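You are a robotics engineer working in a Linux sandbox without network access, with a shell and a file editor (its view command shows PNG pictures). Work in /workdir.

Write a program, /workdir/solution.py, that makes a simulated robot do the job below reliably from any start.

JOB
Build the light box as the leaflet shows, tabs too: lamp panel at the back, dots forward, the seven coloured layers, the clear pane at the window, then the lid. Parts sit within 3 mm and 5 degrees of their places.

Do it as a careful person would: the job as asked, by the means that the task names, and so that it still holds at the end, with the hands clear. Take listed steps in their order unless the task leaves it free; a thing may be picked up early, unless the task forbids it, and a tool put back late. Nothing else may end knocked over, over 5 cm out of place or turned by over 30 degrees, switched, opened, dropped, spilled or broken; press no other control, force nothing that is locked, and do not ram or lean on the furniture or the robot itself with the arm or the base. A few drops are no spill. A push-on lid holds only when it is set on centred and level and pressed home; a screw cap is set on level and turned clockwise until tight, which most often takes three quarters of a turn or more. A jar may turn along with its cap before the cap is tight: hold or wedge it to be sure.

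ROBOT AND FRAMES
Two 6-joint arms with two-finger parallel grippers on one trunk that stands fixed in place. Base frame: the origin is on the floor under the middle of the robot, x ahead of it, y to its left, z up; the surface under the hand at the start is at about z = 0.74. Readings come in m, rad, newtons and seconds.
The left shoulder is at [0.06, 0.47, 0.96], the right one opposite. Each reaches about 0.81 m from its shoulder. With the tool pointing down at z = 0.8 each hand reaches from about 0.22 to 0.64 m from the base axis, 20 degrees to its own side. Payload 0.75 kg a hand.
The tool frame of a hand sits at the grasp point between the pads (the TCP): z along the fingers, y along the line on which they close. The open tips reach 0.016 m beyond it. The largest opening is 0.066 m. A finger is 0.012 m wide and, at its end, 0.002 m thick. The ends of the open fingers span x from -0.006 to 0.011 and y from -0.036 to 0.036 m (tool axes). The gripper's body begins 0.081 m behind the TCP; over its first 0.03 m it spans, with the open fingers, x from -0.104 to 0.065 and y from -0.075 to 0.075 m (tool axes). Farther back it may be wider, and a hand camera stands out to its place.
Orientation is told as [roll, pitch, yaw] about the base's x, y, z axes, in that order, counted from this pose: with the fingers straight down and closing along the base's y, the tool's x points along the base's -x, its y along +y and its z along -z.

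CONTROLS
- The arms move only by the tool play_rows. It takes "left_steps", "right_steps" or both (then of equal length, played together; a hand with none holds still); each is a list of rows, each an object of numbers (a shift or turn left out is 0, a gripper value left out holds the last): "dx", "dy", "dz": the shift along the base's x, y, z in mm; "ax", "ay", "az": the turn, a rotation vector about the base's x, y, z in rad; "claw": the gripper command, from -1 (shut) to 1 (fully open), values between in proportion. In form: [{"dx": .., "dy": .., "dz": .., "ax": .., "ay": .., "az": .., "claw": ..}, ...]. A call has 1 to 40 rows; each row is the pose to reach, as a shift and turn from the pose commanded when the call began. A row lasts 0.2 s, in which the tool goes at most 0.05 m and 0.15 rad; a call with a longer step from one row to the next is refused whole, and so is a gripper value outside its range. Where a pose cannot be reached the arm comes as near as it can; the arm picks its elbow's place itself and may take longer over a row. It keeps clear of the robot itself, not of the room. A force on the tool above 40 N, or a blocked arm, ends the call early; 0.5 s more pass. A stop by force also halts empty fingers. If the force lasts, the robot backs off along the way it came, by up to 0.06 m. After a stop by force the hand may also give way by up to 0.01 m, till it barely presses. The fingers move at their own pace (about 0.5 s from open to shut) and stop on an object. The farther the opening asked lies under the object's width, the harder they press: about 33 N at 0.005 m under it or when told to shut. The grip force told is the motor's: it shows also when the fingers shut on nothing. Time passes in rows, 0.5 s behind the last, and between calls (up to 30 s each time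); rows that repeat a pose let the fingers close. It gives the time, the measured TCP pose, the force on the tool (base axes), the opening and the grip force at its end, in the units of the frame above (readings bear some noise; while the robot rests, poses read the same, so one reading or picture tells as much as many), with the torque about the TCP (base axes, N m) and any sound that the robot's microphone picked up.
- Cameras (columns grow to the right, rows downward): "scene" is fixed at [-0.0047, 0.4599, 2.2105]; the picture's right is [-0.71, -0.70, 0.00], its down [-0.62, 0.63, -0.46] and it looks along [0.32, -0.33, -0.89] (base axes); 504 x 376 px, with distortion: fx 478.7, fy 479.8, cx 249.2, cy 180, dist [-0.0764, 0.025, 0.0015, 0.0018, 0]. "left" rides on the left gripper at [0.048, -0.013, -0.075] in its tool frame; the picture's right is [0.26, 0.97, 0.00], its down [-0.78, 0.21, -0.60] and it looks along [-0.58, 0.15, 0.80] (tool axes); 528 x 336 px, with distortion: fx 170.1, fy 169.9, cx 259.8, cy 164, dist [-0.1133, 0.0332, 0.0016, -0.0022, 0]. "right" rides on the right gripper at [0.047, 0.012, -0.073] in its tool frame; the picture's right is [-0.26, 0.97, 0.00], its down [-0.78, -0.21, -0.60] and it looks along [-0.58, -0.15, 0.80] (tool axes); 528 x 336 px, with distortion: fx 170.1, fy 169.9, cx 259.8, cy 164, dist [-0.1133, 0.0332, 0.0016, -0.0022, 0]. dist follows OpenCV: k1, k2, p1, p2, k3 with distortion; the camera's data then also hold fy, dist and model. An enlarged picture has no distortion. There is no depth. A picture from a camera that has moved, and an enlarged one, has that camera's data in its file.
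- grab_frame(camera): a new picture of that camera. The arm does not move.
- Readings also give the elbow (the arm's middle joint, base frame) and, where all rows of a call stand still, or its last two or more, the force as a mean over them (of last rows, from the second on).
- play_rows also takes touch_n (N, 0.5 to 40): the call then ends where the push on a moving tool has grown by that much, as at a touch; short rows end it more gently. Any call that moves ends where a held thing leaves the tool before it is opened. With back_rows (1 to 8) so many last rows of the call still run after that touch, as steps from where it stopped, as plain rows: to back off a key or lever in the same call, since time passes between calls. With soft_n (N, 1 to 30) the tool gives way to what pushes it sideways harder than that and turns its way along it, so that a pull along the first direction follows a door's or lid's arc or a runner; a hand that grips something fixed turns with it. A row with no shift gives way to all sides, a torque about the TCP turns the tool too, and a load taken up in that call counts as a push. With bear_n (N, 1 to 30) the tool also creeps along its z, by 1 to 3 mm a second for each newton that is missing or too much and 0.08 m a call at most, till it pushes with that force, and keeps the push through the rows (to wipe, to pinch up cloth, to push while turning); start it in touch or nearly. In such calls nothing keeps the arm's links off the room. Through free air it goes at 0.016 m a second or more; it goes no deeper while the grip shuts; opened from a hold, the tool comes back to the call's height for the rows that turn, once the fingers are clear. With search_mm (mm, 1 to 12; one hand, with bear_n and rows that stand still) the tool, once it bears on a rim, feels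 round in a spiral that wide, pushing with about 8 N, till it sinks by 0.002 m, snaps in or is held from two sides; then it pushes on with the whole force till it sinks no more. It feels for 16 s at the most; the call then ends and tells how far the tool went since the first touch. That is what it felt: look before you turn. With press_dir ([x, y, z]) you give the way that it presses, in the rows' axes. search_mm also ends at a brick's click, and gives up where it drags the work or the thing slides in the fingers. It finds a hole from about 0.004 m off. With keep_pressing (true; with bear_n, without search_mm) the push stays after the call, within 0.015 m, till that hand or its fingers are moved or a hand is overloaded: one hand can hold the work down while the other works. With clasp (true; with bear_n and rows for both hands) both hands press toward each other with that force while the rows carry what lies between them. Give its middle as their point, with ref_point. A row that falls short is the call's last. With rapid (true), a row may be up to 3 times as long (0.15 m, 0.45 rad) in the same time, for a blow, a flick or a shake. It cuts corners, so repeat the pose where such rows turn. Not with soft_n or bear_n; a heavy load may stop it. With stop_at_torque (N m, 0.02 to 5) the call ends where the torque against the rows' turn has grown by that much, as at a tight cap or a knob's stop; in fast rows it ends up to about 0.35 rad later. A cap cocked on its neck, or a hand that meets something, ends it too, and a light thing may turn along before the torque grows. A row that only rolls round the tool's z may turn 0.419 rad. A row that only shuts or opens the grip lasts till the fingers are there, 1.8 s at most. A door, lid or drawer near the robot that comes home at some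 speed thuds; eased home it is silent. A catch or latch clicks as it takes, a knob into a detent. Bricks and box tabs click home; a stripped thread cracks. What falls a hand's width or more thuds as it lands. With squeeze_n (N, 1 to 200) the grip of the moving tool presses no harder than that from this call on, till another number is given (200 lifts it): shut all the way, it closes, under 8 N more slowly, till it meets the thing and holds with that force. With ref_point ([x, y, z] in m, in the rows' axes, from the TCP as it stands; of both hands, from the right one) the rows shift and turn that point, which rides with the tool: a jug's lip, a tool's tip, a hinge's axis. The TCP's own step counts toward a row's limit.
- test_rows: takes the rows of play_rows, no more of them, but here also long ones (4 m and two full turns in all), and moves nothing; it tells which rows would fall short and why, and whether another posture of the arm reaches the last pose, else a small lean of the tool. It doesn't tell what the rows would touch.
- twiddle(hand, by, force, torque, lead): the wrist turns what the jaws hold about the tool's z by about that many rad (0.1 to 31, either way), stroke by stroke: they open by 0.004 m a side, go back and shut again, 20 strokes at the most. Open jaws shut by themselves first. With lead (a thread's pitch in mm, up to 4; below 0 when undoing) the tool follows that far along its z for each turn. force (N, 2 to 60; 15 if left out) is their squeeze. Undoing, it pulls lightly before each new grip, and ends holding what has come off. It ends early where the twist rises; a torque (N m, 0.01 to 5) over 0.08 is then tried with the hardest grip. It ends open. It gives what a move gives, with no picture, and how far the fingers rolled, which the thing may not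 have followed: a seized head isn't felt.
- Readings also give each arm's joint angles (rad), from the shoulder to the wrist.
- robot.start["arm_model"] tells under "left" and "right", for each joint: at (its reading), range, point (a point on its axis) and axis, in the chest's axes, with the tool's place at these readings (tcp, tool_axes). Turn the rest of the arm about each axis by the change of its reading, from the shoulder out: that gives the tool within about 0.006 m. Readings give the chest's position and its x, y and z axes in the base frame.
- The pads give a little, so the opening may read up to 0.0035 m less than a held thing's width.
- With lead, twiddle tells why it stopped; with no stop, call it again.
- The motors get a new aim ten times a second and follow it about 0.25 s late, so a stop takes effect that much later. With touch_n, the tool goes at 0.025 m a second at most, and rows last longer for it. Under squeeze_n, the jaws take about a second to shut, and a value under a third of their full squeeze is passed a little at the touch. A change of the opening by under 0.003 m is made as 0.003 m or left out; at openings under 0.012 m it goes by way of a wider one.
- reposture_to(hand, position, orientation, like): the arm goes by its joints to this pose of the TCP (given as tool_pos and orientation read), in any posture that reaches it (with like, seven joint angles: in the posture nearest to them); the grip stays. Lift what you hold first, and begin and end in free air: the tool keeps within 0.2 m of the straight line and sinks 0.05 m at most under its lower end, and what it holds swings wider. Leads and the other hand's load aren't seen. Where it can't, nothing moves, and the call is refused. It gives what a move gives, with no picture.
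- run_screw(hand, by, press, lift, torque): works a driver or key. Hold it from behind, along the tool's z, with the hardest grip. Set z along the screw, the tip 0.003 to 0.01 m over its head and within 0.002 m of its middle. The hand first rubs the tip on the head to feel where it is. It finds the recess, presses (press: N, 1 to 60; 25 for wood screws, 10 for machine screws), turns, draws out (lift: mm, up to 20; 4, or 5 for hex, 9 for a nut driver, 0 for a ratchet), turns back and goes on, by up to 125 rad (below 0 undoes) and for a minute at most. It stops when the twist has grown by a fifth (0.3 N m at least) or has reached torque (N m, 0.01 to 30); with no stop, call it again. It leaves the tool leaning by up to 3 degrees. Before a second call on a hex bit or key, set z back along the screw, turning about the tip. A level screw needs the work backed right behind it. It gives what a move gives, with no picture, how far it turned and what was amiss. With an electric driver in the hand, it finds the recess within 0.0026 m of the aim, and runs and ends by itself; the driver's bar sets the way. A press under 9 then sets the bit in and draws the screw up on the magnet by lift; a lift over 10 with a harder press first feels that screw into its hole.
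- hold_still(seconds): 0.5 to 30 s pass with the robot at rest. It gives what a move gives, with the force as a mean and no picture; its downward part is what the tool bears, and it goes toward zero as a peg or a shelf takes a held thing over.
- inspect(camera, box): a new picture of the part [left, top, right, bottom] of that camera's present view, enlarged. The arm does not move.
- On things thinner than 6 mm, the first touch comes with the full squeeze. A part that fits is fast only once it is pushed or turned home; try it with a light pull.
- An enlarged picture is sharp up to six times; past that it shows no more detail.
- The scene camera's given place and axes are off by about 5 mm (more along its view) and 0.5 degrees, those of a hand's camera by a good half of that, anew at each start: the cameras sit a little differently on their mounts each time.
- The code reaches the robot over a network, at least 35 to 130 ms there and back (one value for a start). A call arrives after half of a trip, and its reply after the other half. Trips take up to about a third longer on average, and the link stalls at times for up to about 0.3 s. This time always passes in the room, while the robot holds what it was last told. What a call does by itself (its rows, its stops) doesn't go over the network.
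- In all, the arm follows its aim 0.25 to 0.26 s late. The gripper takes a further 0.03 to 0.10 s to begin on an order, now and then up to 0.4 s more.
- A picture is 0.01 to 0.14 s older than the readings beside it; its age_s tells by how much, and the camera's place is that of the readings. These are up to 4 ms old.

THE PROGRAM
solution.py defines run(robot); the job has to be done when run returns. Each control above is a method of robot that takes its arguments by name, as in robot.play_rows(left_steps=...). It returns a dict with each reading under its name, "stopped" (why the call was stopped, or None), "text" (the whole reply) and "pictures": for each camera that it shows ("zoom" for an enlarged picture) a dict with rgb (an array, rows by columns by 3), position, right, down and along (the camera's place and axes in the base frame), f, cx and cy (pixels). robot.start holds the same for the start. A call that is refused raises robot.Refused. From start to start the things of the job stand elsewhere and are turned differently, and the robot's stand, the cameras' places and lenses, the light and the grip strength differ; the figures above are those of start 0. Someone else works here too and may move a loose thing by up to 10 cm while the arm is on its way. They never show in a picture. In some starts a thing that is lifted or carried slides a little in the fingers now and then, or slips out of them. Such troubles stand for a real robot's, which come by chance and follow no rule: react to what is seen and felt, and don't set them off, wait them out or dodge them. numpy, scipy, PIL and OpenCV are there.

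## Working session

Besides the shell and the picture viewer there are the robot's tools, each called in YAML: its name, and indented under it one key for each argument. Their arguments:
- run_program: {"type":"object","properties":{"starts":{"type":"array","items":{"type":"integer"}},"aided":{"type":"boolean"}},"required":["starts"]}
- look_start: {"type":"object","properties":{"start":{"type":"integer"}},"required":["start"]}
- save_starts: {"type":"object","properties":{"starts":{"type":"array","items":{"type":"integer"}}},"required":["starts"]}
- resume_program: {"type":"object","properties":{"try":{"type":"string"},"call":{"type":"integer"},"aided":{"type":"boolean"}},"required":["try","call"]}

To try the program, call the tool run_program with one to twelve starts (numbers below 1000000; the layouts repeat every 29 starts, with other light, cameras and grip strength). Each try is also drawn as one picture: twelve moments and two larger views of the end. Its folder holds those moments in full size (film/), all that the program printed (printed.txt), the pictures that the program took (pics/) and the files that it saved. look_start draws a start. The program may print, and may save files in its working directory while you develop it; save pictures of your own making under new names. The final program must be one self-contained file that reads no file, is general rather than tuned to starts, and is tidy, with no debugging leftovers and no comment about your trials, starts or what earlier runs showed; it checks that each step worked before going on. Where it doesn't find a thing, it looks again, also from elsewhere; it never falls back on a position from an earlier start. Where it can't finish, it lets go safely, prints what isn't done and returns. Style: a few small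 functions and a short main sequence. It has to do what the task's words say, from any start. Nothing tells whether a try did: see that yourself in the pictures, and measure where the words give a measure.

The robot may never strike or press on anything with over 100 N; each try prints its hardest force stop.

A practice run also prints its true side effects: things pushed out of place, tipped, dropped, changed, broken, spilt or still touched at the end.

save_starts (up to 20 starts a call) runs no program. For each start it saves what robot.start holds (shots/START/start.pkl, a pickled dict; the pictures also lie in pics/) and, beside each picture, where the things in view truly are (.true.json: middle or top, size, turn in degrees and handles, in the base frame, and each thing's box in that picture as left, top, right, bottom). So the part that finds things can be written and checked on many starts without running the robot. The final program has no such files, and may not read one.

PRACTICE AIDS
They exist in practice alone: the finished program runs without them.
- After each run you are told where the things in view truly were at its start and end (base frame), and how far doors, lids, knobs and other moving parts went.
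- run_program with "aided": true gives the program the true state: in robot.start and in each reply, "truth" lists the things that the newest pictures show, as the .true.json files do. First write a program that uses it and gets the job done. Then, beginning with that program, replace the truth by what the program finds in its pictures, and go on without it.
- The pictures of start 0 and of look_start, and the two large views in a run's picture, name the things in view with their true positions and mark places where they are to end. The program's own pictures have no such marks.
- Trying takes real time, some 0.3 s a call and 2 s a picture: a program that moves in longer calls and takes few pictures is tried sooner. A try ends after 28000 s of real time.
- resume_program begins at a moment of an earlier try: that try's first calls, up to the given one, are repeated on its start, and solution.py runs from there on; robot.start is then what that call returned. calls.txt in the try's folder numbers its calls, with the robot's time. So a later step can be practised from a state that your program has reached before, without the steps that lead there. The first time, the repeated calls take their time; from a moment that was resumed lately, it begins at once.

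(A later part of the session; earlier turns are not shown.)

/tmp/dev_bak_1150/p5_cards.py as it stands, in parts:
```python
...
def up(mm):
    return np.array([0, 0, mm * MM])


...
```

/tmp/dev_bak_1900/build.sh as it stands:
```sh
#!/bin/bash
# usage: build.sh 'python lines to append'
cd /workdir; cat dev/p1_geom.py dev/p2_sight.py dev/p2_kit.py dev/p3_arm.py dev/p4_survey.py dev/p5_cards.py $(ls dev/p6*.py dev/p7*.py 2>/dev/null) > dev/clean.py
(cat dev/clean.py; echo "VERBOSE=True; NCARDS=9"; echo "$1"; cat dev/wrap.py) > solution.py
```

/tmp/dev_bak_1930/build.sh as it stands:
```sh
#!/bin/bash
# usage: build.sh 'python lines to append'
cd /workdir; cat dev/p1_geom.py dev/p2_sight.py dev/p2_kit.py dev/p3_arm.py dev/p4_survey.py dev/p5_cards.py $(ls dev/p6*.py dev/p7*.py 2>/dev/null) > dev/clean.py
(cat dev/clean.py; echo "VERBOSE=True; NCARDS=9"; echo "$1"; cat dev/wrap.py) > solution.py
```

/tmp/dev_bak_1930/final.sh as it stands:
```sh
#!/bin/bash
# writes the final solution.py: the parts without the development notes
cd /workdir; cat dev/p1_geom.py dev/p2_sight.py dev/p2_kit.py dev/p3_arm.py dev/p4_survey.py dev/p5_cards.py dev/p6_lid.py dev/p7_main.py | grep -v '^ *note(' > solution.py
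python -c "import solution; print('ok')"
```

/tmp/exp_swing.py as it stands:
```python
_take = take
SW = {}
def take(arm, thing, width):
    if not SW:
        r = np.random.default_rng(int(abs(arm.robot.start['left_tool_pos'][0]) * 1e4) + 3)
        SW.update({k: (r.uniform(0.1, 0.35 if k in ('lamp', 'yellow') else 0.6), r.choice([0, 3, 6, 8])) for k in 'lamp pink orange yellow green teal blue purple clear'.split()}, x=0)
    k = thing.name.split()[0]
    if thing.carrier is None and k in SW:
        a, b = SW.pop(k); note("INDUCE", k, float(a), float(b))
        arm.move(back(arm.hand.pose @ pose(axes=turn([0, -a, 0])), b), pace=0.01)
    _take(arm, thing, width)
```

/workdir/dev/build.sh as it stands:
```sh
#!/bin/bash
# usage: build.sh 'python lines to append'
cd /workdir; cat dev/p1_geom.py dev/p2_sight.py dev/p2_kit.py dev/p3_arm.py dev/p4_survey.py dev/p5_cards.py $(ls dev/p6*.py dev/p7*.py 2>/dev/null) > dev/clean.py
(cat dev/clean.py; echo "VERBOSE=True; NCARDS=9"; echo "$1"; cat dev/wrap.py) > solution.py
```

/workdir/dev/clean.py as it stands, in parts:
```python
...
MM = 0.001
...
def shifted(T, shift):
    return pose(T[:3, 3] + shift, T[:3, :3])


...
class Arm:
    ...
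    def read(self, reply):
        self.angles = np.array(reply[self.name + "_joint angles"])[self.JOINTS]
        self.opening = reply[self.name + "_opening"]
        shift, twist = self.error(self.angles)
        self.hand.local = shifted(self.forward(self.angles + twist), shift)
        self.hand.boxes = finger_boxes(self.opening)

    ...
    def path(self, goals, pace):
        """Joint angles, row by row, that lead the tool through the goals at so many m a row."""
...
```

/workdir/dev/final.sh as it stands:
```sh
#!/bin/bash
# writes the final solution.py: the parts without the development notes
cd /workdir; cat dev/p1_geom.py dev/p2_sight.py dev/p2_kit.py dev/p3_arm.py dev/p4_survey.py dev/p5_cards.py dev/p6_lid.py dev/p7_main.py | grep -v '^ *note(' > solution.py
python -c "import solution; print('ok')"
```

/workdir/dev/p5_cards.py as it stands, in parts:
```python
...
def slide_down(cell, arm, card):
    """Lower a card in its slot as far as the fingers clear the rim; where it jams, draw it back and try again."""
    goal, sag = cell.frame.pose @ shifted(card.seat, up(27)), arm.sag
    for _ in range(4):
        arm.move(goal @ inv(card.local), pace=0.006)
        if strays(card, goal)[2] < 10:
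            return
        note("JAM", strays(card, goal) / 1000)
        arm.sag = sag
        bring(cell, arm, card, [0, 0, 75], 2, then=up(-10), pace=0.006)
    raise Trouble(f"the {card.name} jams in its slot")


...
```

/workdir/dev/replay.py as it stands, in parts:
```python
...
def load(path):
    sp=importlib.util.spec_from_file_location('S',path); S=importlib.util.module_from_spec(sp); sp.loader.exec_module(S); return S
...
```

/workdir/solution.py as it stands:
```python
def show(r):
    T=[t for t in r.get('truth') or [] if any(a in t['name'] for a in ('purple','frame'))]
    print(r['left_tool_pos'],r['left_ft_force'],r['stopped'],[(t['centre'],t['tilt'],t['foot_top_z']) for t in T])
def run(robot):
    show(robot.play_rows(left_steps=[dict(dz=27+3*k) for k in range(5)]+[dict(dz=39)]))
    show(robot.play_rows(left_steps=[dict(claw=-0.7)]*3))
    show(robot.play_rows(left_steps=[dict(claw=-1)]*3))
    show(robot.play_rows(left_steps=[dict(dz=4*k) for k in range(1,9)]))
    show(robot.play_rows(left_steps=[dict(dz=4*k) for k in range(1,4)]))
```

resume_program:
  try: "058_start214"
  call: 269
  aided: true

```text
start 214: the program ran to its end; ended at 367 s after 5 calls; force stops 0; side effects: none; picture: runs/061_start214/film.png
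truly, at the start (base frame, m): clear pane middle [0.432, -0.175, 0.801], turned -90.0 degrees; purple landscape layer middle [0.492, 0.235, 0.801], turned -90.0 degrees; blue landscape layer middle [0.465, -0.175, 0.801], turned -90.0 degrees; teal landscape layer middle [0.452, 0.235, 0.801], turned -90.0 degrees; green landscape layer middle [0.502, -0.175, 0.801], turned -90.0 degrees; yellow landscape layer middle [0.572, 0.235, 0.801], turned -90.0 degrees; orange landscape layer middle [0.532, 0.235, 0.801], turned -90.0 degrees; pink landscape layer middle [0.537, -0.175, 0.801], turned -90.0 degrees; white lamp panel middle [0.612, 0.235, 0.801], turned -90.0 degrees; wooden light box lid middle [0.66, -0.16, 0.776], turned 137.0 degrees; white light box frame middle [0.495, 0.03, 0.794], turned -90.0 degrees; teal box lid flap middle [0.6, 0.914, 0.741], turned to 0.0 degrees (shut 90.0, open 0.0); teal box right lid wing middle [0.501, 1.005, 0.741], turned to 0.0 degrees (shut 90.0, open 0.0)
truly, at the end (base frame, m): clear pane middle [0.432, -0.175, 0.801], turned -90.0 degrees; purple landscape layer middle [0.459, 0.033, 0.809], turned -89.0 degrees; blue landscape layer middle [0.47, 0.032, 0.809], turned -89.0 degrees; teal landscape layer middle [0.481, 0.033, 0.809], turned -90.0 degrees; green landscape layer middle [0.492, 0.032, 0.809], turned -89.0 degrees; yellow landscape layer middle [0.503, 0.033, 0.809], turned -89.0 degrees; orange landscape layer middle [0.515, 0.033, 0.809], turned -89.0 degrees; pink landscape layer middle [0.526, 0.033, 0.809], turned -90.0 degrees; white lamp panel middle [0.536, 0.033, 0.809], turned -89.0 degrees; wooden light box lid middle [0.66, -0.16, 0.776], turned 137.0 degrees; white light box frame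 middle [0.492, 0.033, 0.794], turned -89.0 degrees; slate project board middle [0.565, 0.03, 0.755], turned -90.0 degrees; light box leaflet middle [0.875, 0.046, 0.873], turned -90.0 degrees
truly, parts that move: teal box lid flap turns from 90 (shut) to 0 (open) degrees: 0 at the start, 0 to 0 on the way, 0 at the end; teal box right lid wing turns from 90 (shut) to 0 (open) degrees: 0 at the start, 0 to 0 on the way, 0 at the end
[0.4625, 0.0921, 0.8858] [0.7, -1.7, -7.9] None [([0.459, 0.033, 0.854], 0, [0.8, 0.907]), ([0.492, 0.033, 0.794], 0, [0.748, 0.841])]
[0.4627, 0.092, 0.8876] [2.7, -1.5, -7.0] None [([0.459, 0.033, 0.809], 0, [0.756, 0.863]), ([0.492, 0.033, 0.794], 0, [0.748, 0.841])]
[0.462, 0.0922, 0.8882] [3.1, -1.1, -7.0] None [([0.459, 0.033, 0.809], 0, [0.756, 0.863]), ([0.492, 0.033, 0.794], 0, [0.748, 0.841])]
[0.4628, 0.0922, 0.9184] [1.4, -0.8, -6.5] None [([0.459, 0.033, 0.809], 0, [0.756, 0.863]), ([0.492, 0.033, 0.794], 0, [0.748, 0.841])]
[0.4631, 0.0921, 0.9309] [0.1, -0.2, -7.5] None [([0.459, 0.033, 0.809], 0, [0.756, 0.863]), ([0.492, 0.033, 0.794], 0, [0.748, 0.841])]
```

```bash
cd /workdir; python - <<'E'
p='dev/p5_cards.py'; s=open(p).read()
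s=s.replace("goal, sag = cell.frame.pose @ shifted(card.seat, up(27)), arm.sag","goal, sag = cell.frame.pose @ shifted(card.seat, [0, -arm.side * MM, 27 * MM]), arm.sag")
open(p,'w').write(s)
E
dev/build.sh "VERBOSE=False
$(cat /tmp/exp_swing.py)"; python -c "import solution"
```

```text
(no output)
```

run_program:
  starts: [201,221,264,265]
  aided: true

```text
start 201: the program ran to its end; ended at 784 s after 540 calls; force stops 0; side effects: none; picture: runs/062_start201/film.png
truly, at the start (base frame, m): clear pane middle [0.432, -0.175, 0.801], turned -90.0 degrees; purple landscape layer middle [0.492, 0.235, 0.801], turned -90.0 degrees; blue landscape layer middle [0.465, -0.175, 0.801], turned -90.0 degrees; teal landscape layer middle [0.452, 0.235, 0.801], turned -90.0 degrees; green landscape layer middle [0.502, -0.175, 0.801], turned -90.0 degrees; yellow landscape layer middle [0.572, 0.235, 0.801], turned -90.0 degrees; orange landscape layer middle [0.532, 0.235, 0.801], turned -90.0 degrees; pink landscape layer middle [0.537, -0.175, 0.801], turned -90.0 degrees; white lamp panel middle [0.612, 0.235, 0.801], turned -90.0 degrees; wooden light box lid middle [0.661, -0.109, 0.776], turned 111.0 degrees; white light box frame middle [0.495, 0.03, 0.794], turned -90.0 degrees; slate project board middle [0.565, 0.03, 0.755], turned -90.0 degrees; teal box lid flap middle [0.6, 0.914, 0.741], turned to 0.0 degrees (shut 90.0, open 0.0)
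truly, at the end (base frame, m): clear pane middle [0.451, 0.03, 0.809], turned -90.0 degrees; purple landscape layer middle [0.462, 0.03, 0.809], turned -90.0 degrees; blue landscape layer middle [0.473, 0.03, 0.809], turned -90.0 degrees; teal landscape layer middle [0.484, 0.03, 0.809], turned -90.0 degrees; yellow landscape layer middle [0.506, 0.03, 0.809], turned -90.0 degrees; orange landscape layer middle [0.517, 0.03, 0.809], turned -90.0 degrees; wooden light box lid middle [0.496, 0.029, 0.861], turned 90.0 degrees
truly, parts that move: teal box lid flap turns from 90 (shut) to 0 (open) degrees: 0 at the start, 0 to 0 on the way, 0 at the end
The light box is built.
cpu 78 t 783.5 calls 540 pics 203

start 221: the program ran to its end; ended at 911 s after 620 calls; force stops 0; side effects: none; picture: runs/062_start221/film.png
truly, at the start (base frame, m): clear pane middle [0.432, -0.275, 0.801], turned -90.0 degrees; purple landscape layer middle [0.492, 0.135, 0.801], turned -90.0 degrees; blue landscape layer middle [0.465, -0.275, 0.801], turned -90.0 degrees; teal landscape layer middle [0.452, 0.135, 0.801], turned -90.0 degrees; green landscape layer middle [0.502, -0.275, 0.801], turned -90.0 degrees; yellow landscape layer middle [0.572, 0.135, 0.801], turned -90.0 degrees; orange landscape layer middle [0.532, 0.135, 0.801], turned -90.0 degrees; pink landscape layer middle [0.537, -0.275, 0.801], turned -90.0 degrees; white lamp panel middle [0.612, 0.135, 0.801], turned -90.0 degrees; wooden light box lid middle [0.656, -0.165, 0.776], turned 13.0 degrees; white light box frame middle [0.495, -0.07, 0.794], turned -90.0 degrees; slate project board middle [0.565, -0.07, 0.755], turned -90.0 degrees
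truly, at the end (base frame, m): clear pane middle [0.451, -0.07, 0.809], turned -90.0 degrees; purple landscape layer middle [0.462, -0.069, 0.809], turned -90.0 degrees; blue landscape layer middle [0.473, -0.069, 0.809], turned -90.0 degrees; teal landscape layer middle [0.484, -0.07, 0.809], turned -90.0 degrees; green landscape layer middle [0.495, -0.069, 0.809], turned -90.0 degrees; yellow landscape layer middle [0.506, -0.07, 0.809], turned -90.0 degrees; orange landscape layer middle [0.517, -0.07, 0.809], turned -90.0 degrees; pink landscape layer middle [0.528, -0.07, 0.809], turned -90.0 degrees; white lamp panel middle [0.539, -0.07, 0.809], turned -90.0 degrees; wooden light box lid middle [0.494, -0.069, 0.861], turned 90.0 degrees
The light box is built.
cpu 92 t 910.8 calls 620 pics 232

start 264: the program ran to its end; ended at 692 s after 491 calls; force stops 0; side effects: none; picture: runs/062_start264/film.png
truly, at the start (base frame, m): clear pane middle [0.432, -0.175, 0.801], turned -90.0 degrees; purple landscape layer middle [0.492, 0.235, 0.801], turned -90.0 degrees; blue landscape layer middle [0.465, -0.175, 0.801], turned -90.0 degrees; teal landscape layer middle [0.452, 0.235, 0.801], turned -90.0 degrees; green landscape layer middle [0.502, -0.175, 0.801], turned -90.0 degrees; yellow landscape layer middle [0.572, 0.235, 0.801], turned -90.0 degrees; orange landscape layer middle [0.532, 0.235, 0.801], turned -90.0 degrees; pink landscape layer middle [0.537, -0.175, 0.801], turned -90.0 degrees; white lamp panel middle [0.612, 0.235, 0.801], turned -90.0 degrees; wooden light box lid middle [0.668, -0.072, 0.776], turned -18.0 degrees; white light box frame middle [0.495, 0.03, 0.794], turned -90.0 degrees; slate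 project board middle [0.565, 0.03, 0.755], turned -90.0 degrees
truly, at the end (base frame, m): clear pane middle [0.451, 0.03, 0.809], turned -90.0 degrees; purple landscape layer middle [0.462, 0.03, 0.809], turned -90.0 degrees; blue landscape layer middle [0.473, 0.03, 0.809], turned -90.0 degrees; teal landscape layer middle [0.484, 0.029, 0.809], turned -90.0 degrees; green landscape layer middle [0.495, 0.03, 0.809], turned -90.0 degrees; yellow landscape layer middle [0.506, 0.03, 0.809], turned -90.0 degrees; orange landscape layer middle [0.517, 0.03, 0.809], turned -90.0 degrees; pink landscape layer middle [0.528, 0.03, 0.809], turned -90.0 degrees; white lamp panel middle [0.539, 0.03, 0.809], turned -90.0 degrees; wooden light box lid middle [0.496, 0.03, 0.861], turned -90.0 degrees
The light box is built.
cpu 73 t 691.9 calls 491 pics 189

start 265: the program ran to its end; ended at 923 s after 626 calls; force stops 0; side effects: none; picture: runs/062_start265/film.png
truly, at the start (base frame, m): clear pane middle [0.432, -0.175, 0.801], turned -90.0 degrees; purple landscape layer middle [0.492, 0.235, 0.801], turned -90.0 degrees; blue landscape layer middle [0.465, -0.175, 0.801], turned -90.0 degrees; teal landscape layer middle [0.452, 0.235, 0.801], turned -90.0 degrees; green landscape layer middle [0.502, -0.175, 0.801], turned -90.0 degrees; yellow landscape layer middle [0.572, 0.235, 0.801], turned -90.0 degrees; orange landscape layer middle [0.532, 0.235, 0.801], turned -90.0 degrees; pink landscape layer middle [0.537, -0.175, 0.801], turned -90.0 degrees; white lamp panel middle [0.612, 0.235, 0.801], turned -90.0 degrees; wooden light box lid middle [0.672, -0.085, 0.776], turned -175.0 degrees; white light box frame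 middle [0.495, 0.03, 0.794], turned -90.0 degrees; slate project board middle [0.565, 0.03, 0.755], turned -90.0 degrees; teal box lid flap middle [0.6, 0.914, 0.741], turned to 0.0 degrees (shut 90.0, open 0.0)
truly, at the end (base frame, m): clear pane middle [0.451, 0.03, 0.809], turned -90.0 degrees; purple landscape layer middle [0.462, 0.03, 0.809], turned -90.0 degrees; teal landscape layer middle [0.484, 0.03, 0.809], turned -90.0 degrees; orange landscape layer middle [0.517, 0.03, 0.809], turned -90.0 degrees; wooden light box lid middle [0.495, 0.03, 0.861], turned -90.0 degrees
truly, parts that move: teal box lid flap turns from 90 (shut) to 0 (open) degrees: 0 at the start, 0 to 0 on the way, 0 at the end
The light box is built.
cpu 92 t 922.7 calls 626 pics 230
```

```bash
cd /workdir; for d in runs/062*; do echo $d takes $(grep -c "] take" $d/notes.txt) caught $(grep -c CAUGHT $d/notes.txt) jam $(grep -c JAM $d/notes.txt) minopen $(grep "] take" $d/notes.txt | awk '{print $NF}' | sort -n | head -3 | tr '\n' ' '); done; python - <<'E'
import glob,pickle,numpy as np,os
n=0;starts=set()
for d in sorted(glob.glob('/workdir/runs/0*')):
    if os.path.exists(d+'/log.pkl'):
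        try: st,C=pickle.load(open(d+'/log.pkl','rb'))
        except Exception: continue
        if len(C)>250: n+=1; starts.add(d.split('start')[1])
        for i,(nm,k,r) in enumerate(C):
            if r.get('stopped') and 'left the tool' in r['stopped']:
                h='left' if 'left_steps' in k else 'right'
                T=[t for t in r.get('truth') or [] if 'centre' in t and 'tilt' in t and ('layer' in t['name'] or 'pane' in t['name'] or 'box lid' in t['name'] and 'wooden' in t['name'])]
                p=np.array(r[h+'_tool_pos'])
                Tb=[t for t in C[i-1][2].get('truth') or [] if 'tilt' in t and ('layer' in t['name'] or 'pane' in t['name'] or 'wooden light' in t['name'])]
                nm=max(Tb,key=lambda t:t['centre'][2]+(0.03 if 'lid' in t['name'] else 0))['name'] if Tb else '?'
                after=[t for t in C[min(i+2,len(C)-1)][2].get('truth') or [] if t['name']==nm]
                print(d[14:],i+1,nm[:10],np.round(p*1000),[(t['centre'],t['tilt']) for t in after])
    elif os.path.exists(d+'/printed.txt') and 'left the tool' in open(d+'/printed.txt').read(): print(d[14:],'(no log)',open(d+'/printed.txt').read()[-80:].replace('\n',' '))
print(n,len(starts))
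E
```

```text
runs/062_start201 takes 21 caught 0 jam 0 minopen 0.7 0.8 0.8
runs/062_start221 takes 25 caught 0 jam 0 minopen 0.7 0.7 0.7
runs/062_start264 takes 17 caught 1 jam 0 minopen 0.7 0.7 0.8
runs/062_start265 takes 26 caught 1 jam 0 minopen 0.7 0.9 0.9Traceback (most recent call last):
  File "<stdin>", line 9, in <module>
AttributeError: 'str' object has no attribute 'get'
```

```bash
cd /workdir; python - <<'E'
import glob,pickle,numpy as np,os
n=0;starts=set()
for d in sorted(glob.glob('/workdir/runs/0*')):
    if os.path.exists(d+'/log.pkl'):
        try: st,C=pickle.load(open(d+'/log.pkl','rb'))
        except Exception: continue
        C=[c if isinstance(c[2],dict) else (c[0],c[1],{}) for c in C]
        if len(C)>250: n+=1; starts.add(d.split('start')[1])
        for i,(nm,k,r) in enumerate(C):
            if r.get('stopped') and 'left the tool' in r['stopped']:
                h='left' if 'left_steps' in k else 'right'
                p=np.array(r[h+'_tool_pos'])
                Tb=[t for t in C[i-1][2].get('truth') or [] if 'tilt' in t and ('layer' in t['name'] or 'pane' in t['name'] or 'wooden light' in t['name'])]
                nm=max(Tb,key=lambda t:t['centre'][2]+(0.03 if 'lid' in t['name'] else 0))['name'] if Tb else '?'
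                after=[t for t in C[min(i+2,len(C)-1)][2].get('truth') or [] if t['name']==nm]
                print(d[14:],i+1,nm[:10],np.round(p*1000),[(t['centre'],t['tilt']) for t in after])
    elif os.path.exists(d+'/printed.txt') and 'left the tool' in open(d+'/printed.txt').read(): print(d[14:],'(no log)',open(d+'/printed.txt').read()[-80:].replace('\n',' '))
print(n,len(starts))
E
```

```text
Traceback (most recent call last):
  File "<stdin>", line 7, in <module>
KeyError: 2
```

```bash
cd /workdir; cat > /tmp/drops.py <<'E'
import glob,pickle,numpy as np,os
n=0;starts=set()
for d in sorted(glob.glob('/workdir/runs/0*')):
    if os.path.exists(d+'/log.pkl'):
        try:
            st,C=pickle.load(open(d+'/log.pkl','rb'))
            C=[c if isinstance(c[2],dict) else (c[0],c[1],{}) for c in C]
        except Exception: continue
        if len(C)>250: n+=1; starts.add(d.split('start')[1])
        for i,(nm,k,r) in enumerate(C):
            if r.get('stopped') and 'left the tool' in r['stopped']:
                h='left' if 'left_steps' in k else 'right'
                p=np.array(r[h+'_tool_pos'])
                Tb=[t for t in C[i-1][2].get('truth') or [] if 'tilt' in t and ('layer' in t['name'] or 'pane' in t['name'] or 'wooden light' in t['name'])]
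                nm=max(Tb,key=lambda t:t['centre'][2]+(0.03 if 'lid' in t['name'] else 0))['name'] if Tb else '?'
                after=[t for t in C[min(i+2,len(C)-1)][2].get('truth') or [] if t['name']==nm]
                print(d[14:],i+1,nm[:10],np.round(p*1000),[(t['centre'],t['tilt']) for t in after])
    elif os.path.exists(d+'/printed.txt') and 'left the tool' in open(d+'/printed.txt').read(): print(d[14:],'(no log)',open(d+'/printed.txt').read()[-80:].replace('\n',' '))
print(n,len(starts))
E
python /tmp/drops.py
```

```text
017_start7 19 white lamp [618. 303. 973.] [([0.613, 0.329, 0.801], 4)]
019_start32 19 white lamp [616. 295. 973.] [([0.607, 0.307, 0.801], 3)]
022_start59 160 yellow lan [517. 108. 994.] [([0.475, 0.152, 0.797], 26)]
022_start61 275 purple lan [ 429. -238.  864.] [([0.462, 0.03, 0.809], 0)]
027_start76 186 green land [ 508. -140.  906.] [([0.495, -0.07, 0.809], 0)]
027_start87 96 pink lands [525. 291. 865.] [([0.528, 0.031, 0.809], 0)]
033_start179 497 clear pane [ 652. -107.  851.] [([0.45, 0.03, 0.809], 0)]
033_start184 446 clear pane [ 653. -162.  847.] [([0.451, 0.03, 0.809], 0)]
035_start24 (no log) ot in place: green layer, teal layer, blue layer, purple layer, clear pane, lid 
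035_start25 (no log) ft the tool; the commanded pose is now the measured one The light box is built. 
038_start24 11 green land [ 409. -221. 1019.] [([0.351, -0.108, 0.758], 90)]
041_start221 531 clear pane [413.   4. 971.] [([0.263, -0.385, 0.741], 90)]
042_start186 166 wooden lig [488.  31. 926.] [([0.495, 0.035, 0.865], 3)]
043_start201 23 wooden lig [613. 312. 863.] [([0.661, -0.109, 0.776], 0)]
043_start201 83 pink lands [ 533. -249.  972.] [([0.508, -0.221, 0.816], 33)]
047_start306 (no log) ellow layer, green layer, teal layer, blue layer, purple layer, clear pane, lid 
058_start208 366 wooden lig [ 625. -105.  980.] [([0.642, -0.112, 0.776], 0)]
153 111
```

```bash
cd /workdir; dev/final.sh; awk 'length>120' solution.py; grep -n "note(\|truth\|open(\|pickle\|VERBOSE" solution.py; wc -l solution.py; python -m pyflakes solution.py 2>&1 | head; cat dev/p1_geom.py | head -40; cat dev/p4_survey.py dev/p6_lid.py | grep -v '^ *note('
```

```text
ok
1162 solution.py
python3.13: No module named pyflakes
"""Builds the light box: nine cards from their racks into the frame's slots, then the lid.

The arms' readings are too rough for the slots, so edge models of the kit are fitted to the hand cameras'
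pictures at every step; that tells where the hands and the things in them really are.
"""
from functools import cached_property
from itertools import product

import cv2
import numpy as np
from scipy.linalg import block_diag
from scipy.ndimage import maximum_filter
from scipy.spatial.transform import Rotation

MM = 0.001
SIDE = {"left": 1, "right": -1}
inv = np.linalg.inv


class Trouble(Exception):
    """A step did not work."""


# ---------------------------------------------------------------- poses

def pose(position=(0, 0, 0), axes=np.eye(3)):
    T = np.eye(4)
    T[:3, :3], T[:3, 3] = axes, position
    return T


def turn(vector):
    return Rotation.from_rotvec(vector).as_matrix()


def place(T, points):
    return np.asarray(points) @ T[:3, :3].T + T[:3, 3]


def nudge(T, step):


# ---------------------------------------------------------------- finding the kit

HUES = {"red": (1.25, -0.35), "pink": (0.70, 0.21), "orange": (0.73, -1.15), "yellow": (0.29, -1.65),
        "green": (-0.68, -0.99), "teal": (-1.07, -0.13), "blue": (-0.37, 0.51), "purple": (0.37, 0.65),
        "white": (0.08, -0.10), "wood": (0.39, -0.52), "slate": (0, 0)}
TIPS_BOX, FRONT_BOX = [150, 80, 390, 230], [115, 0, 415, 190]   # parts of a hand camera's view
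WIDE_BOX, TALL_BOX = [100, 0, 428, 208], [75, 0, 455, 242]


def likeness(view, colour):
    """How well each pixel matches a colour, from 0 to 1."""
    hue, light = np.array(HUES[colour]), np.clip((view.rgb.max(2) - 85) / 25, 0, 1)
    like = np.exp(-0.5 * (((view.hues - hue) / ([0.12, 0.14] + 0.25 * np.abs(hue))) ** 2).sum(2))
    return np.float32(like * {"white": light, "wood": light, "slate": 1 - light}.get(colour, 1))


def spot(view, thing, headings, known, step):
    """A few poses on the board at which the colours, away from known things, best match the thing's marks."""
    corner, cells = np.array([0.33, -0.55, BOARD]), (int(0.47 / step), int(1.1 / step))
    lens = np.array([[view.f, 0, view.centre[0]], [0, view.f, view.centre[1]], [0, 0, 1]]) @ inv(view.camera.pose)[:3]
    likes = {colour: likeness(view, colour) for colour, _, _ in thing.marks}
    for like, other in product(likes.values(), known):
        cv2.fillConvexPoly(like, cv2.convexHull(np.int32(view.project(place(other.pose, other.points * 1.03)))), 0)
    stances = turn(np.outer(np.radians(headings), [0, 0, 1]))
    scores = np.zeros((len(stances), *cells[::-1]), np.float32)
    for (score, axes), (colour, weight, points) in product(zip(scores, stances), thing.marks):
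        for point in points @ axes.T + corner:
            warp = lens @ np.array([[step, 0, 0, 0], [0, step, 0, 0], [*point, 1]]).T
            score += weight / len(points) * cv2.warpPerspective(likes[colour], warp, cells, flags=cv2.WARP_INVERSE_MAP)
    peaks = np.argwhere((scores > 0.25) & (scores == maximum_filter(scores, (5, 21, 9))))
    return [(scores[k, j, i], pose(corner + [i * step, j * step, 0], stances[k]))
            for k, j, i in sorted(peaks, key=lambda at: -scores[tuple(at)])[:4]]


def find(views, thing, headings, spread, enough, known=(), blinds=(), step=4 * MM):
    """Stand the thing where its colours and edges match best; tells whether the edges do so enough."""
    fits = [(0, 0, thing.local)]
    for view in views:
        for score, thing.local in spot(view, thing, headings, known, step):
            locate(views, [thing], thing, spread, blinds)
            fits.append((score, support(views, [thing], blinds), thing.local))
    colours, edges, thing.local = max(fits, key=lambda fit: fit[0] * fit[1])
    return colours > 0.5 and edges > enough


class Cell:
    """The robot and what it knows of the kit."""

    def __init__(self, robot):
        self.arms = {side: Arm(robot, name) for name, side in SIDE.items()}
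        self.camera = Camera(robot, "scene")
        self.frame, self.lid = Frame(), Lid()
        self.cards = [Card(*entry) for entry in LEAFLET]
        self.racks, self.done, self.tries = {}, [], 0

    def hands(self):
        return [arm.hand for arm in self.arms.values()]

    def others(self, things):
        return [thing for thing in self.cards + [self.frame, self.lid] + self.hands() if thing not in things]

    def held(self, arm):
        return next((part for part in self.cards + [self.lid] if part.carrier is arm.hand), None)

    def built(self):
        return [self.frame] + self.done


def park(arm, heading=0.5, claw=None):
    """Hold the hand beside the board, so far ahead that the elbow does not swing out toward a wall."""
    arm.move(pointing([0.3, arm.side * 0.42, 1.01], arm.side * heading, 0.3), claw=claw)


def withdraw(arm, loaded=False):
    """Lift the hand clear of the kit, as straight up as its reach allows, and take it aside; a load stays upright."""
    backed = [back(arm.hand.pose, mm) for mm in (0, 30, 60, 90)]
    clear = arm.easiest([shifted(tool, [0, 0, BOARD + 0.26 - tool[2, 3]]) for tool in backed])
    if clear[2, 3] > arm.hand.pose[2, 3] and arm.posture(clear) is not None:
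        arm.move(clear, pace=0.015)
    if loaded:
        arm.move(pointing([0.45, arm.side * 0.28, 1.04], -arm.side * np.pi / 2, 0.87), pace=0.02)
    else:
        park(arm)


def calibrate(arm):
    """Correct the camera's place on the hand by its view of the open fingertips, if they show clearly."""
    for heading in (0.5, 0.75, 0.25):
        park(arm, heading, OPEN)
        view, given, tips = arm.camera.look(TIPS_BOX), arm.camera.local, fingertips(arm)
        locate([view], [tips], arm.camera, doubt(3.5, 0.01))
        if support([view], [tips]) > 0.6:
            return
        arm.camera.local = given


def sight(cell, arm, things, view, enough=0.55):
    """Fix the hand's pose by its camera's view of things that should stand still."""
    expected = arm.hand.local
    seen = match([view], things, arm.hand, arm.doubt(), cell.others(things), enough)
    if not seen or np.linalg.norm(gap(expected, arm.hand.local)[:3]) > 30 * MM:
        arm.hand.local = expected
        raise Trouble(f"the {arm.name} camera does not show the {things[0].name} where it should be")
    arm.learn()
    return view


def hover(cell, arm, lean=0.38):
    """Hold a hand's camera high over its half of the board; on each try a little elsewhere."""
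    y = cell.frame.pose[1, 3] / 2 + arm.side * (0.2, 0.27, 0.17)[cell.tries % 3]
    arm.move(pointing([0.36, y, 1.1], -arm.side * 0.15, lean), claw=OPEN)


def shows_frame(cell, camera, body, spread):
    """Find the frame with one camera; its standing level on the board also tells how the camera's body is posed."""
    frame, given, loose = cell.frame, body.local, doubt(6, [1, 1, 5] if body is camera else [3, 3, 5])
    view = camera.look_at([0.55, 0, BOARD], [0.17, 0.3, 0.03])
    if not find([view], frame, range(-40, 41, 8), loose, 0.5, blinds=cell.done):
        return False
    view = camera.look_at(place(frame.pose, up(50)), [0.08, 0.09, 0.05])
    locate([view], [frame], frame, doubt(2, 1), cell.done)
    level = pose([*frame.pose[:2, 3], BOARD], turn(gap(np.eye(4), frame.pose)[3:] * [0, 0, 1]))
    for _ in range(2):
        refine([view], [frame], {frame: doubt([40, 40, 0], [0, 0, 10]), body: spread}, cell.done,
               {frame: level, body: given})
    if support([view], [frame], cell.done) < 0.55:
        body.local = given
    return body.local is not given


def find_frame(cell):
    """With the scene camera or, where an arm or the angle hinders that, with a hand's."""
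    if cell.tries % 3 < 2 and shows_frame(cell, cell.camera, cell.camera, doubt([5, 5, 9], 0.5)):
        return
    for arm in [arm for arm in cell.arms.values() if not cell.held(arm)]:
        hover(cell, arm)
        if shows_frame(cell, arm.camera, arm.hand, arm.doubt()):
            return arm.learn()
    raise Trouble("the frame is not to be seen")


def overview(cell, lean, middle, reach):
    """Each hand's view of its half of the board; the middle is the left half's, counted from the frame."""
    views, reach = [], np.multiply(reach, 1 + 0.2 * (cell.tries % 3))
    for side, arm in cell.arms.items():
        hover(cell, arm, lean)
        sight(cell, arm, cell.built(), arm.camera.look_at(place(cell.frame.pose, up(50)), [0.13, 0.15, 0.06]))
        views.append(arm.camera.look_at(cell.frame.pose[:3, 3] + np.multiply(middle, [1, side, 1]), reach))
    return views


def find_cards(cell):
    """Find the cards that still stand in the racks, and the racks."""
    cards = [card for card in cell.cards if card.carrier is None]
    views = overview(cell, 0.38, [0.035, 0.23, 0.06], [0.14, 0.15, 0.05])
    lean = about(up(85)) @ doubt([3, 3, 0.5], [0.3, 1.5, 1.5])
    for k, card in reversed(list(enumerate(cards))):
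        if not find(views, card, [0], lean, 0.5, [cell.frame], cards[k + 1:], 2 * MM):
            raise Trouble(f"the {card.name} is not to be seen")
        card.side = 1 if card.pose[1, 3] > cell.frame.pose[1, 3] else -1
    for side, view in zip(cell.arms, views):
        row = [card for card in cards if card.side == side]
        for card in row:
            locate([view], [card], card, lean / 2, cards)
        if row:
            spread = doubt([4 if side in cell.racks else 1.5, 3, 0.5], [0, 0, 1])
            rails = cell.racks.setdefault(side, rack(row))
            match([view], [rails], rails, spread, cards, 0.45)


def find_lid(cell):
    """Look for it flat on the board, then tilted, then near where it was last."""
    lid, last, others = cell.lid, cell.lid.local, cell.others([cell.lid])
    views = overview(cell, (0.58, 0.66, 0.45)[cell.tries % 3], [0.115, 0.1, 0.02], [0.2, 0.28, 0.02])
    for spread in (doubt([8, 8, 0.5], [0, 0, 7]), doubt(10, 7)):
        if find(views, lid, range(-90, 90, 10), spread, 0.65, [cell.frame], others):
            return
    lid.local = last
    if not match(views, [lid], lid, doubt(3, 2), others, 0.65):
        raise Trouble("the lid is not to be seen")


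# ---------------------------------------------------------------- lid

EASY = 0.45                                               # the least ease with which the lid is put on
KNOB_GRIPS = np.array([pose(axes=turn([0, 0, heading])) @ pointing([-3 * MM, 0, 58 * MM], 0, lean)
                       for heading in np.radians(range(0, 360, 5)) for lean in (0.6, 0.69, 0.78, 0.87)])


def aloft(tools):
    """Tool poses drawn back, and raised so far that the lid clears the frame and the tabs."""
    tools = tools @ pose(up(-30))
    tools[..., 2, 3] = np.maximum(tools[..., 2, 3], BOARD + 0.225)
    return tools


def lid_ease(arm, poses, grips):
    """How easily the arm holds the lid at, and over, each of the poses with each of the grips."""
    tools = np.array(poses)[:, None] @ np.array(grips)
    return arm.ease(np.array([tools, pose(up(60)) @ tools, aloft(tools)])).min(0)


def lid_seats(cell):
    """The lid fits either way round."""
    return [cell.frame.pose @ cell.lid.seat @ pose(axes=turn([0, 0, heading])) for heading in (0, np.pi)]


def plan_carry(cell, start, goals):
    """The ease, arm and grip with which the lid is carried most easily from the start to one of the goals."""
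    plans = []
    for arm in cell.arms.values():
        ease = np.minimum(lid_ease(arm, [start], KNOB_GRIPS)[0], lid_ease(arm, goals, KNOB_GRIPS).max(0))
        plans.append((ease.max(), arm, KNOB_GRIPS[ease.argmax()]))
    return max(plans, key=lambda plan: plan[0])


def free_places(cell):
    """Poses of the lid on free parts of the board behind the frame."""
    taken = np.concatenate([place(thing.pose, thing.points) for thing in [cell.frame, *cell.racks.values()]])
    front = np.mean([rails.pose[:3, 3] for rails in cell.racks.values()], 0)
    spots = [at for at in grid([185, 205, 225], range(-240, 241, 20), [0]) + front
             if np.linalg.norm(taken[:, :2] - at[:2], axis=1).min() > 0.11]
    return [pose(at, turn([0, 0, heading])) for at in spots for heading in np.radians(range(0, 360, 15))]


def pick_lid(cell, lid):
    """Take the lid by its knob, with a grip that will do for the frame or else for a place nearer by."""
    find_lid(cell)
    for arm in cell.arms.values():
        park(arm)
    ease, arm, grip = plan_carry(cell, lid.pose, lid_seats(cell))
    if ease < EASY:
        ease, arm, grip = plan_carry(cell, lid.pose, [lid.pose])
    above = shifted(back(lid.pose @ grip, 40), up(50))
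    arm.move(shifted(back(above, 20), up(70)), above, claw=HALF)
    for short, pace in ((25, 0.015), (0, 0.008)):
        sight(cell, arm, [lid], arm.camera.look(WIDE_BOX), 0.65)
        arm.move(back(lid.pose @ grip, short), pace=pace)
    sight(cell, arm, [lid], arm.camera.look(WIDE_BOX))
    take(arm, lid, 20)
    arm.move(shifted(back(arm.hand.pose, 10), up(40)), pace=0.012)


def shift_lid(cell, arm, lid):
    """Put the lid down where it can be taken with a better grip."""
    places, seats = free_places(cell), lid_seats(cell)
    eases = lid_ease(arm, places, [inv(lid.local)])[:, 0]
    _, stop = max(zip(eases, places), key=lambda way: min(way[0], plan_carry(cell, way[1], seats)[0]))
    arm.move(aloft(arm.hand.pose), aloft(stop @ inv(lid.local)))
    for height, pace in ((40, 0.02), (-4, 0.008)):
        arm.move(shifted(stop, up(height)) @ inv(lid.local), pace=pace)
    let_go(arm, lid, HALF)


def put_lid_on(cell, arm, lid):
    """Carry the lid over the frame and lower it on, watched by the other hand's camera."""
    watch(cell, -arm.side, lid)
    arm.move(aloft(arm.hand.pose), aloft(cell.frame.pose @ lid.seat @ inv(lid.local)))
    bring(cell, arm, lid, [0, 0, 60], 5, pace=0.015)
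    bring(cell, arm, lid, [0, 0, 35], 1.5, pace=0.01)
    ease_in(cell, arm, lid, [0, 0, 13], [1.3, 1.3, 3.5], [0, 0, -3], 6.5)
    let_go(arm, lid, HALF, cell.frame)


def fit_lid(cell, lid):
    """Close the box, by way of a stop on the board where one grip cannot do it."""
    for arm in cell.arms.values():
        recover(cell, arm)
    for _ in range(3):
        if lid.carrier is None:
            pick_lid(cell, lid)
        if lid.carrier is not cell.frame:
            arm = cell.arms[lid.side]
            eases = lid_ease(arm, lid_seats(cell), [inv(lid.local)])
            lid.seat = inv(cell.frame.pose) @ lid_seats(cell)[eases.argmax()]
            (put_lid_on if eases.max() > EASY - 0.01 * cell.tries else shift_lid)(cell, arm, lid)
        if lid.carrier is cell.frame:
            return check_seat(cell, lid)
    raise Trouble("the lid cannot be taken in a grip that reaches the frame")
```

```bash
cd /workdir; cp solution.py /tmp/final_2200.py; rm -rf /tmp/dev_bak_2200; cp -r dev /tmp/dev_bak_2200; ls runs | sed 's/.*start//' | sort -n | uniq | tail -22 | tr '\n' ' '; ls shots | sort -n | tail -3
```

```text
225 234 250 254 260 261 262 263 264 265 300 301 302 303 304 305 306 307 308 309 310 312 91
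92
93
```

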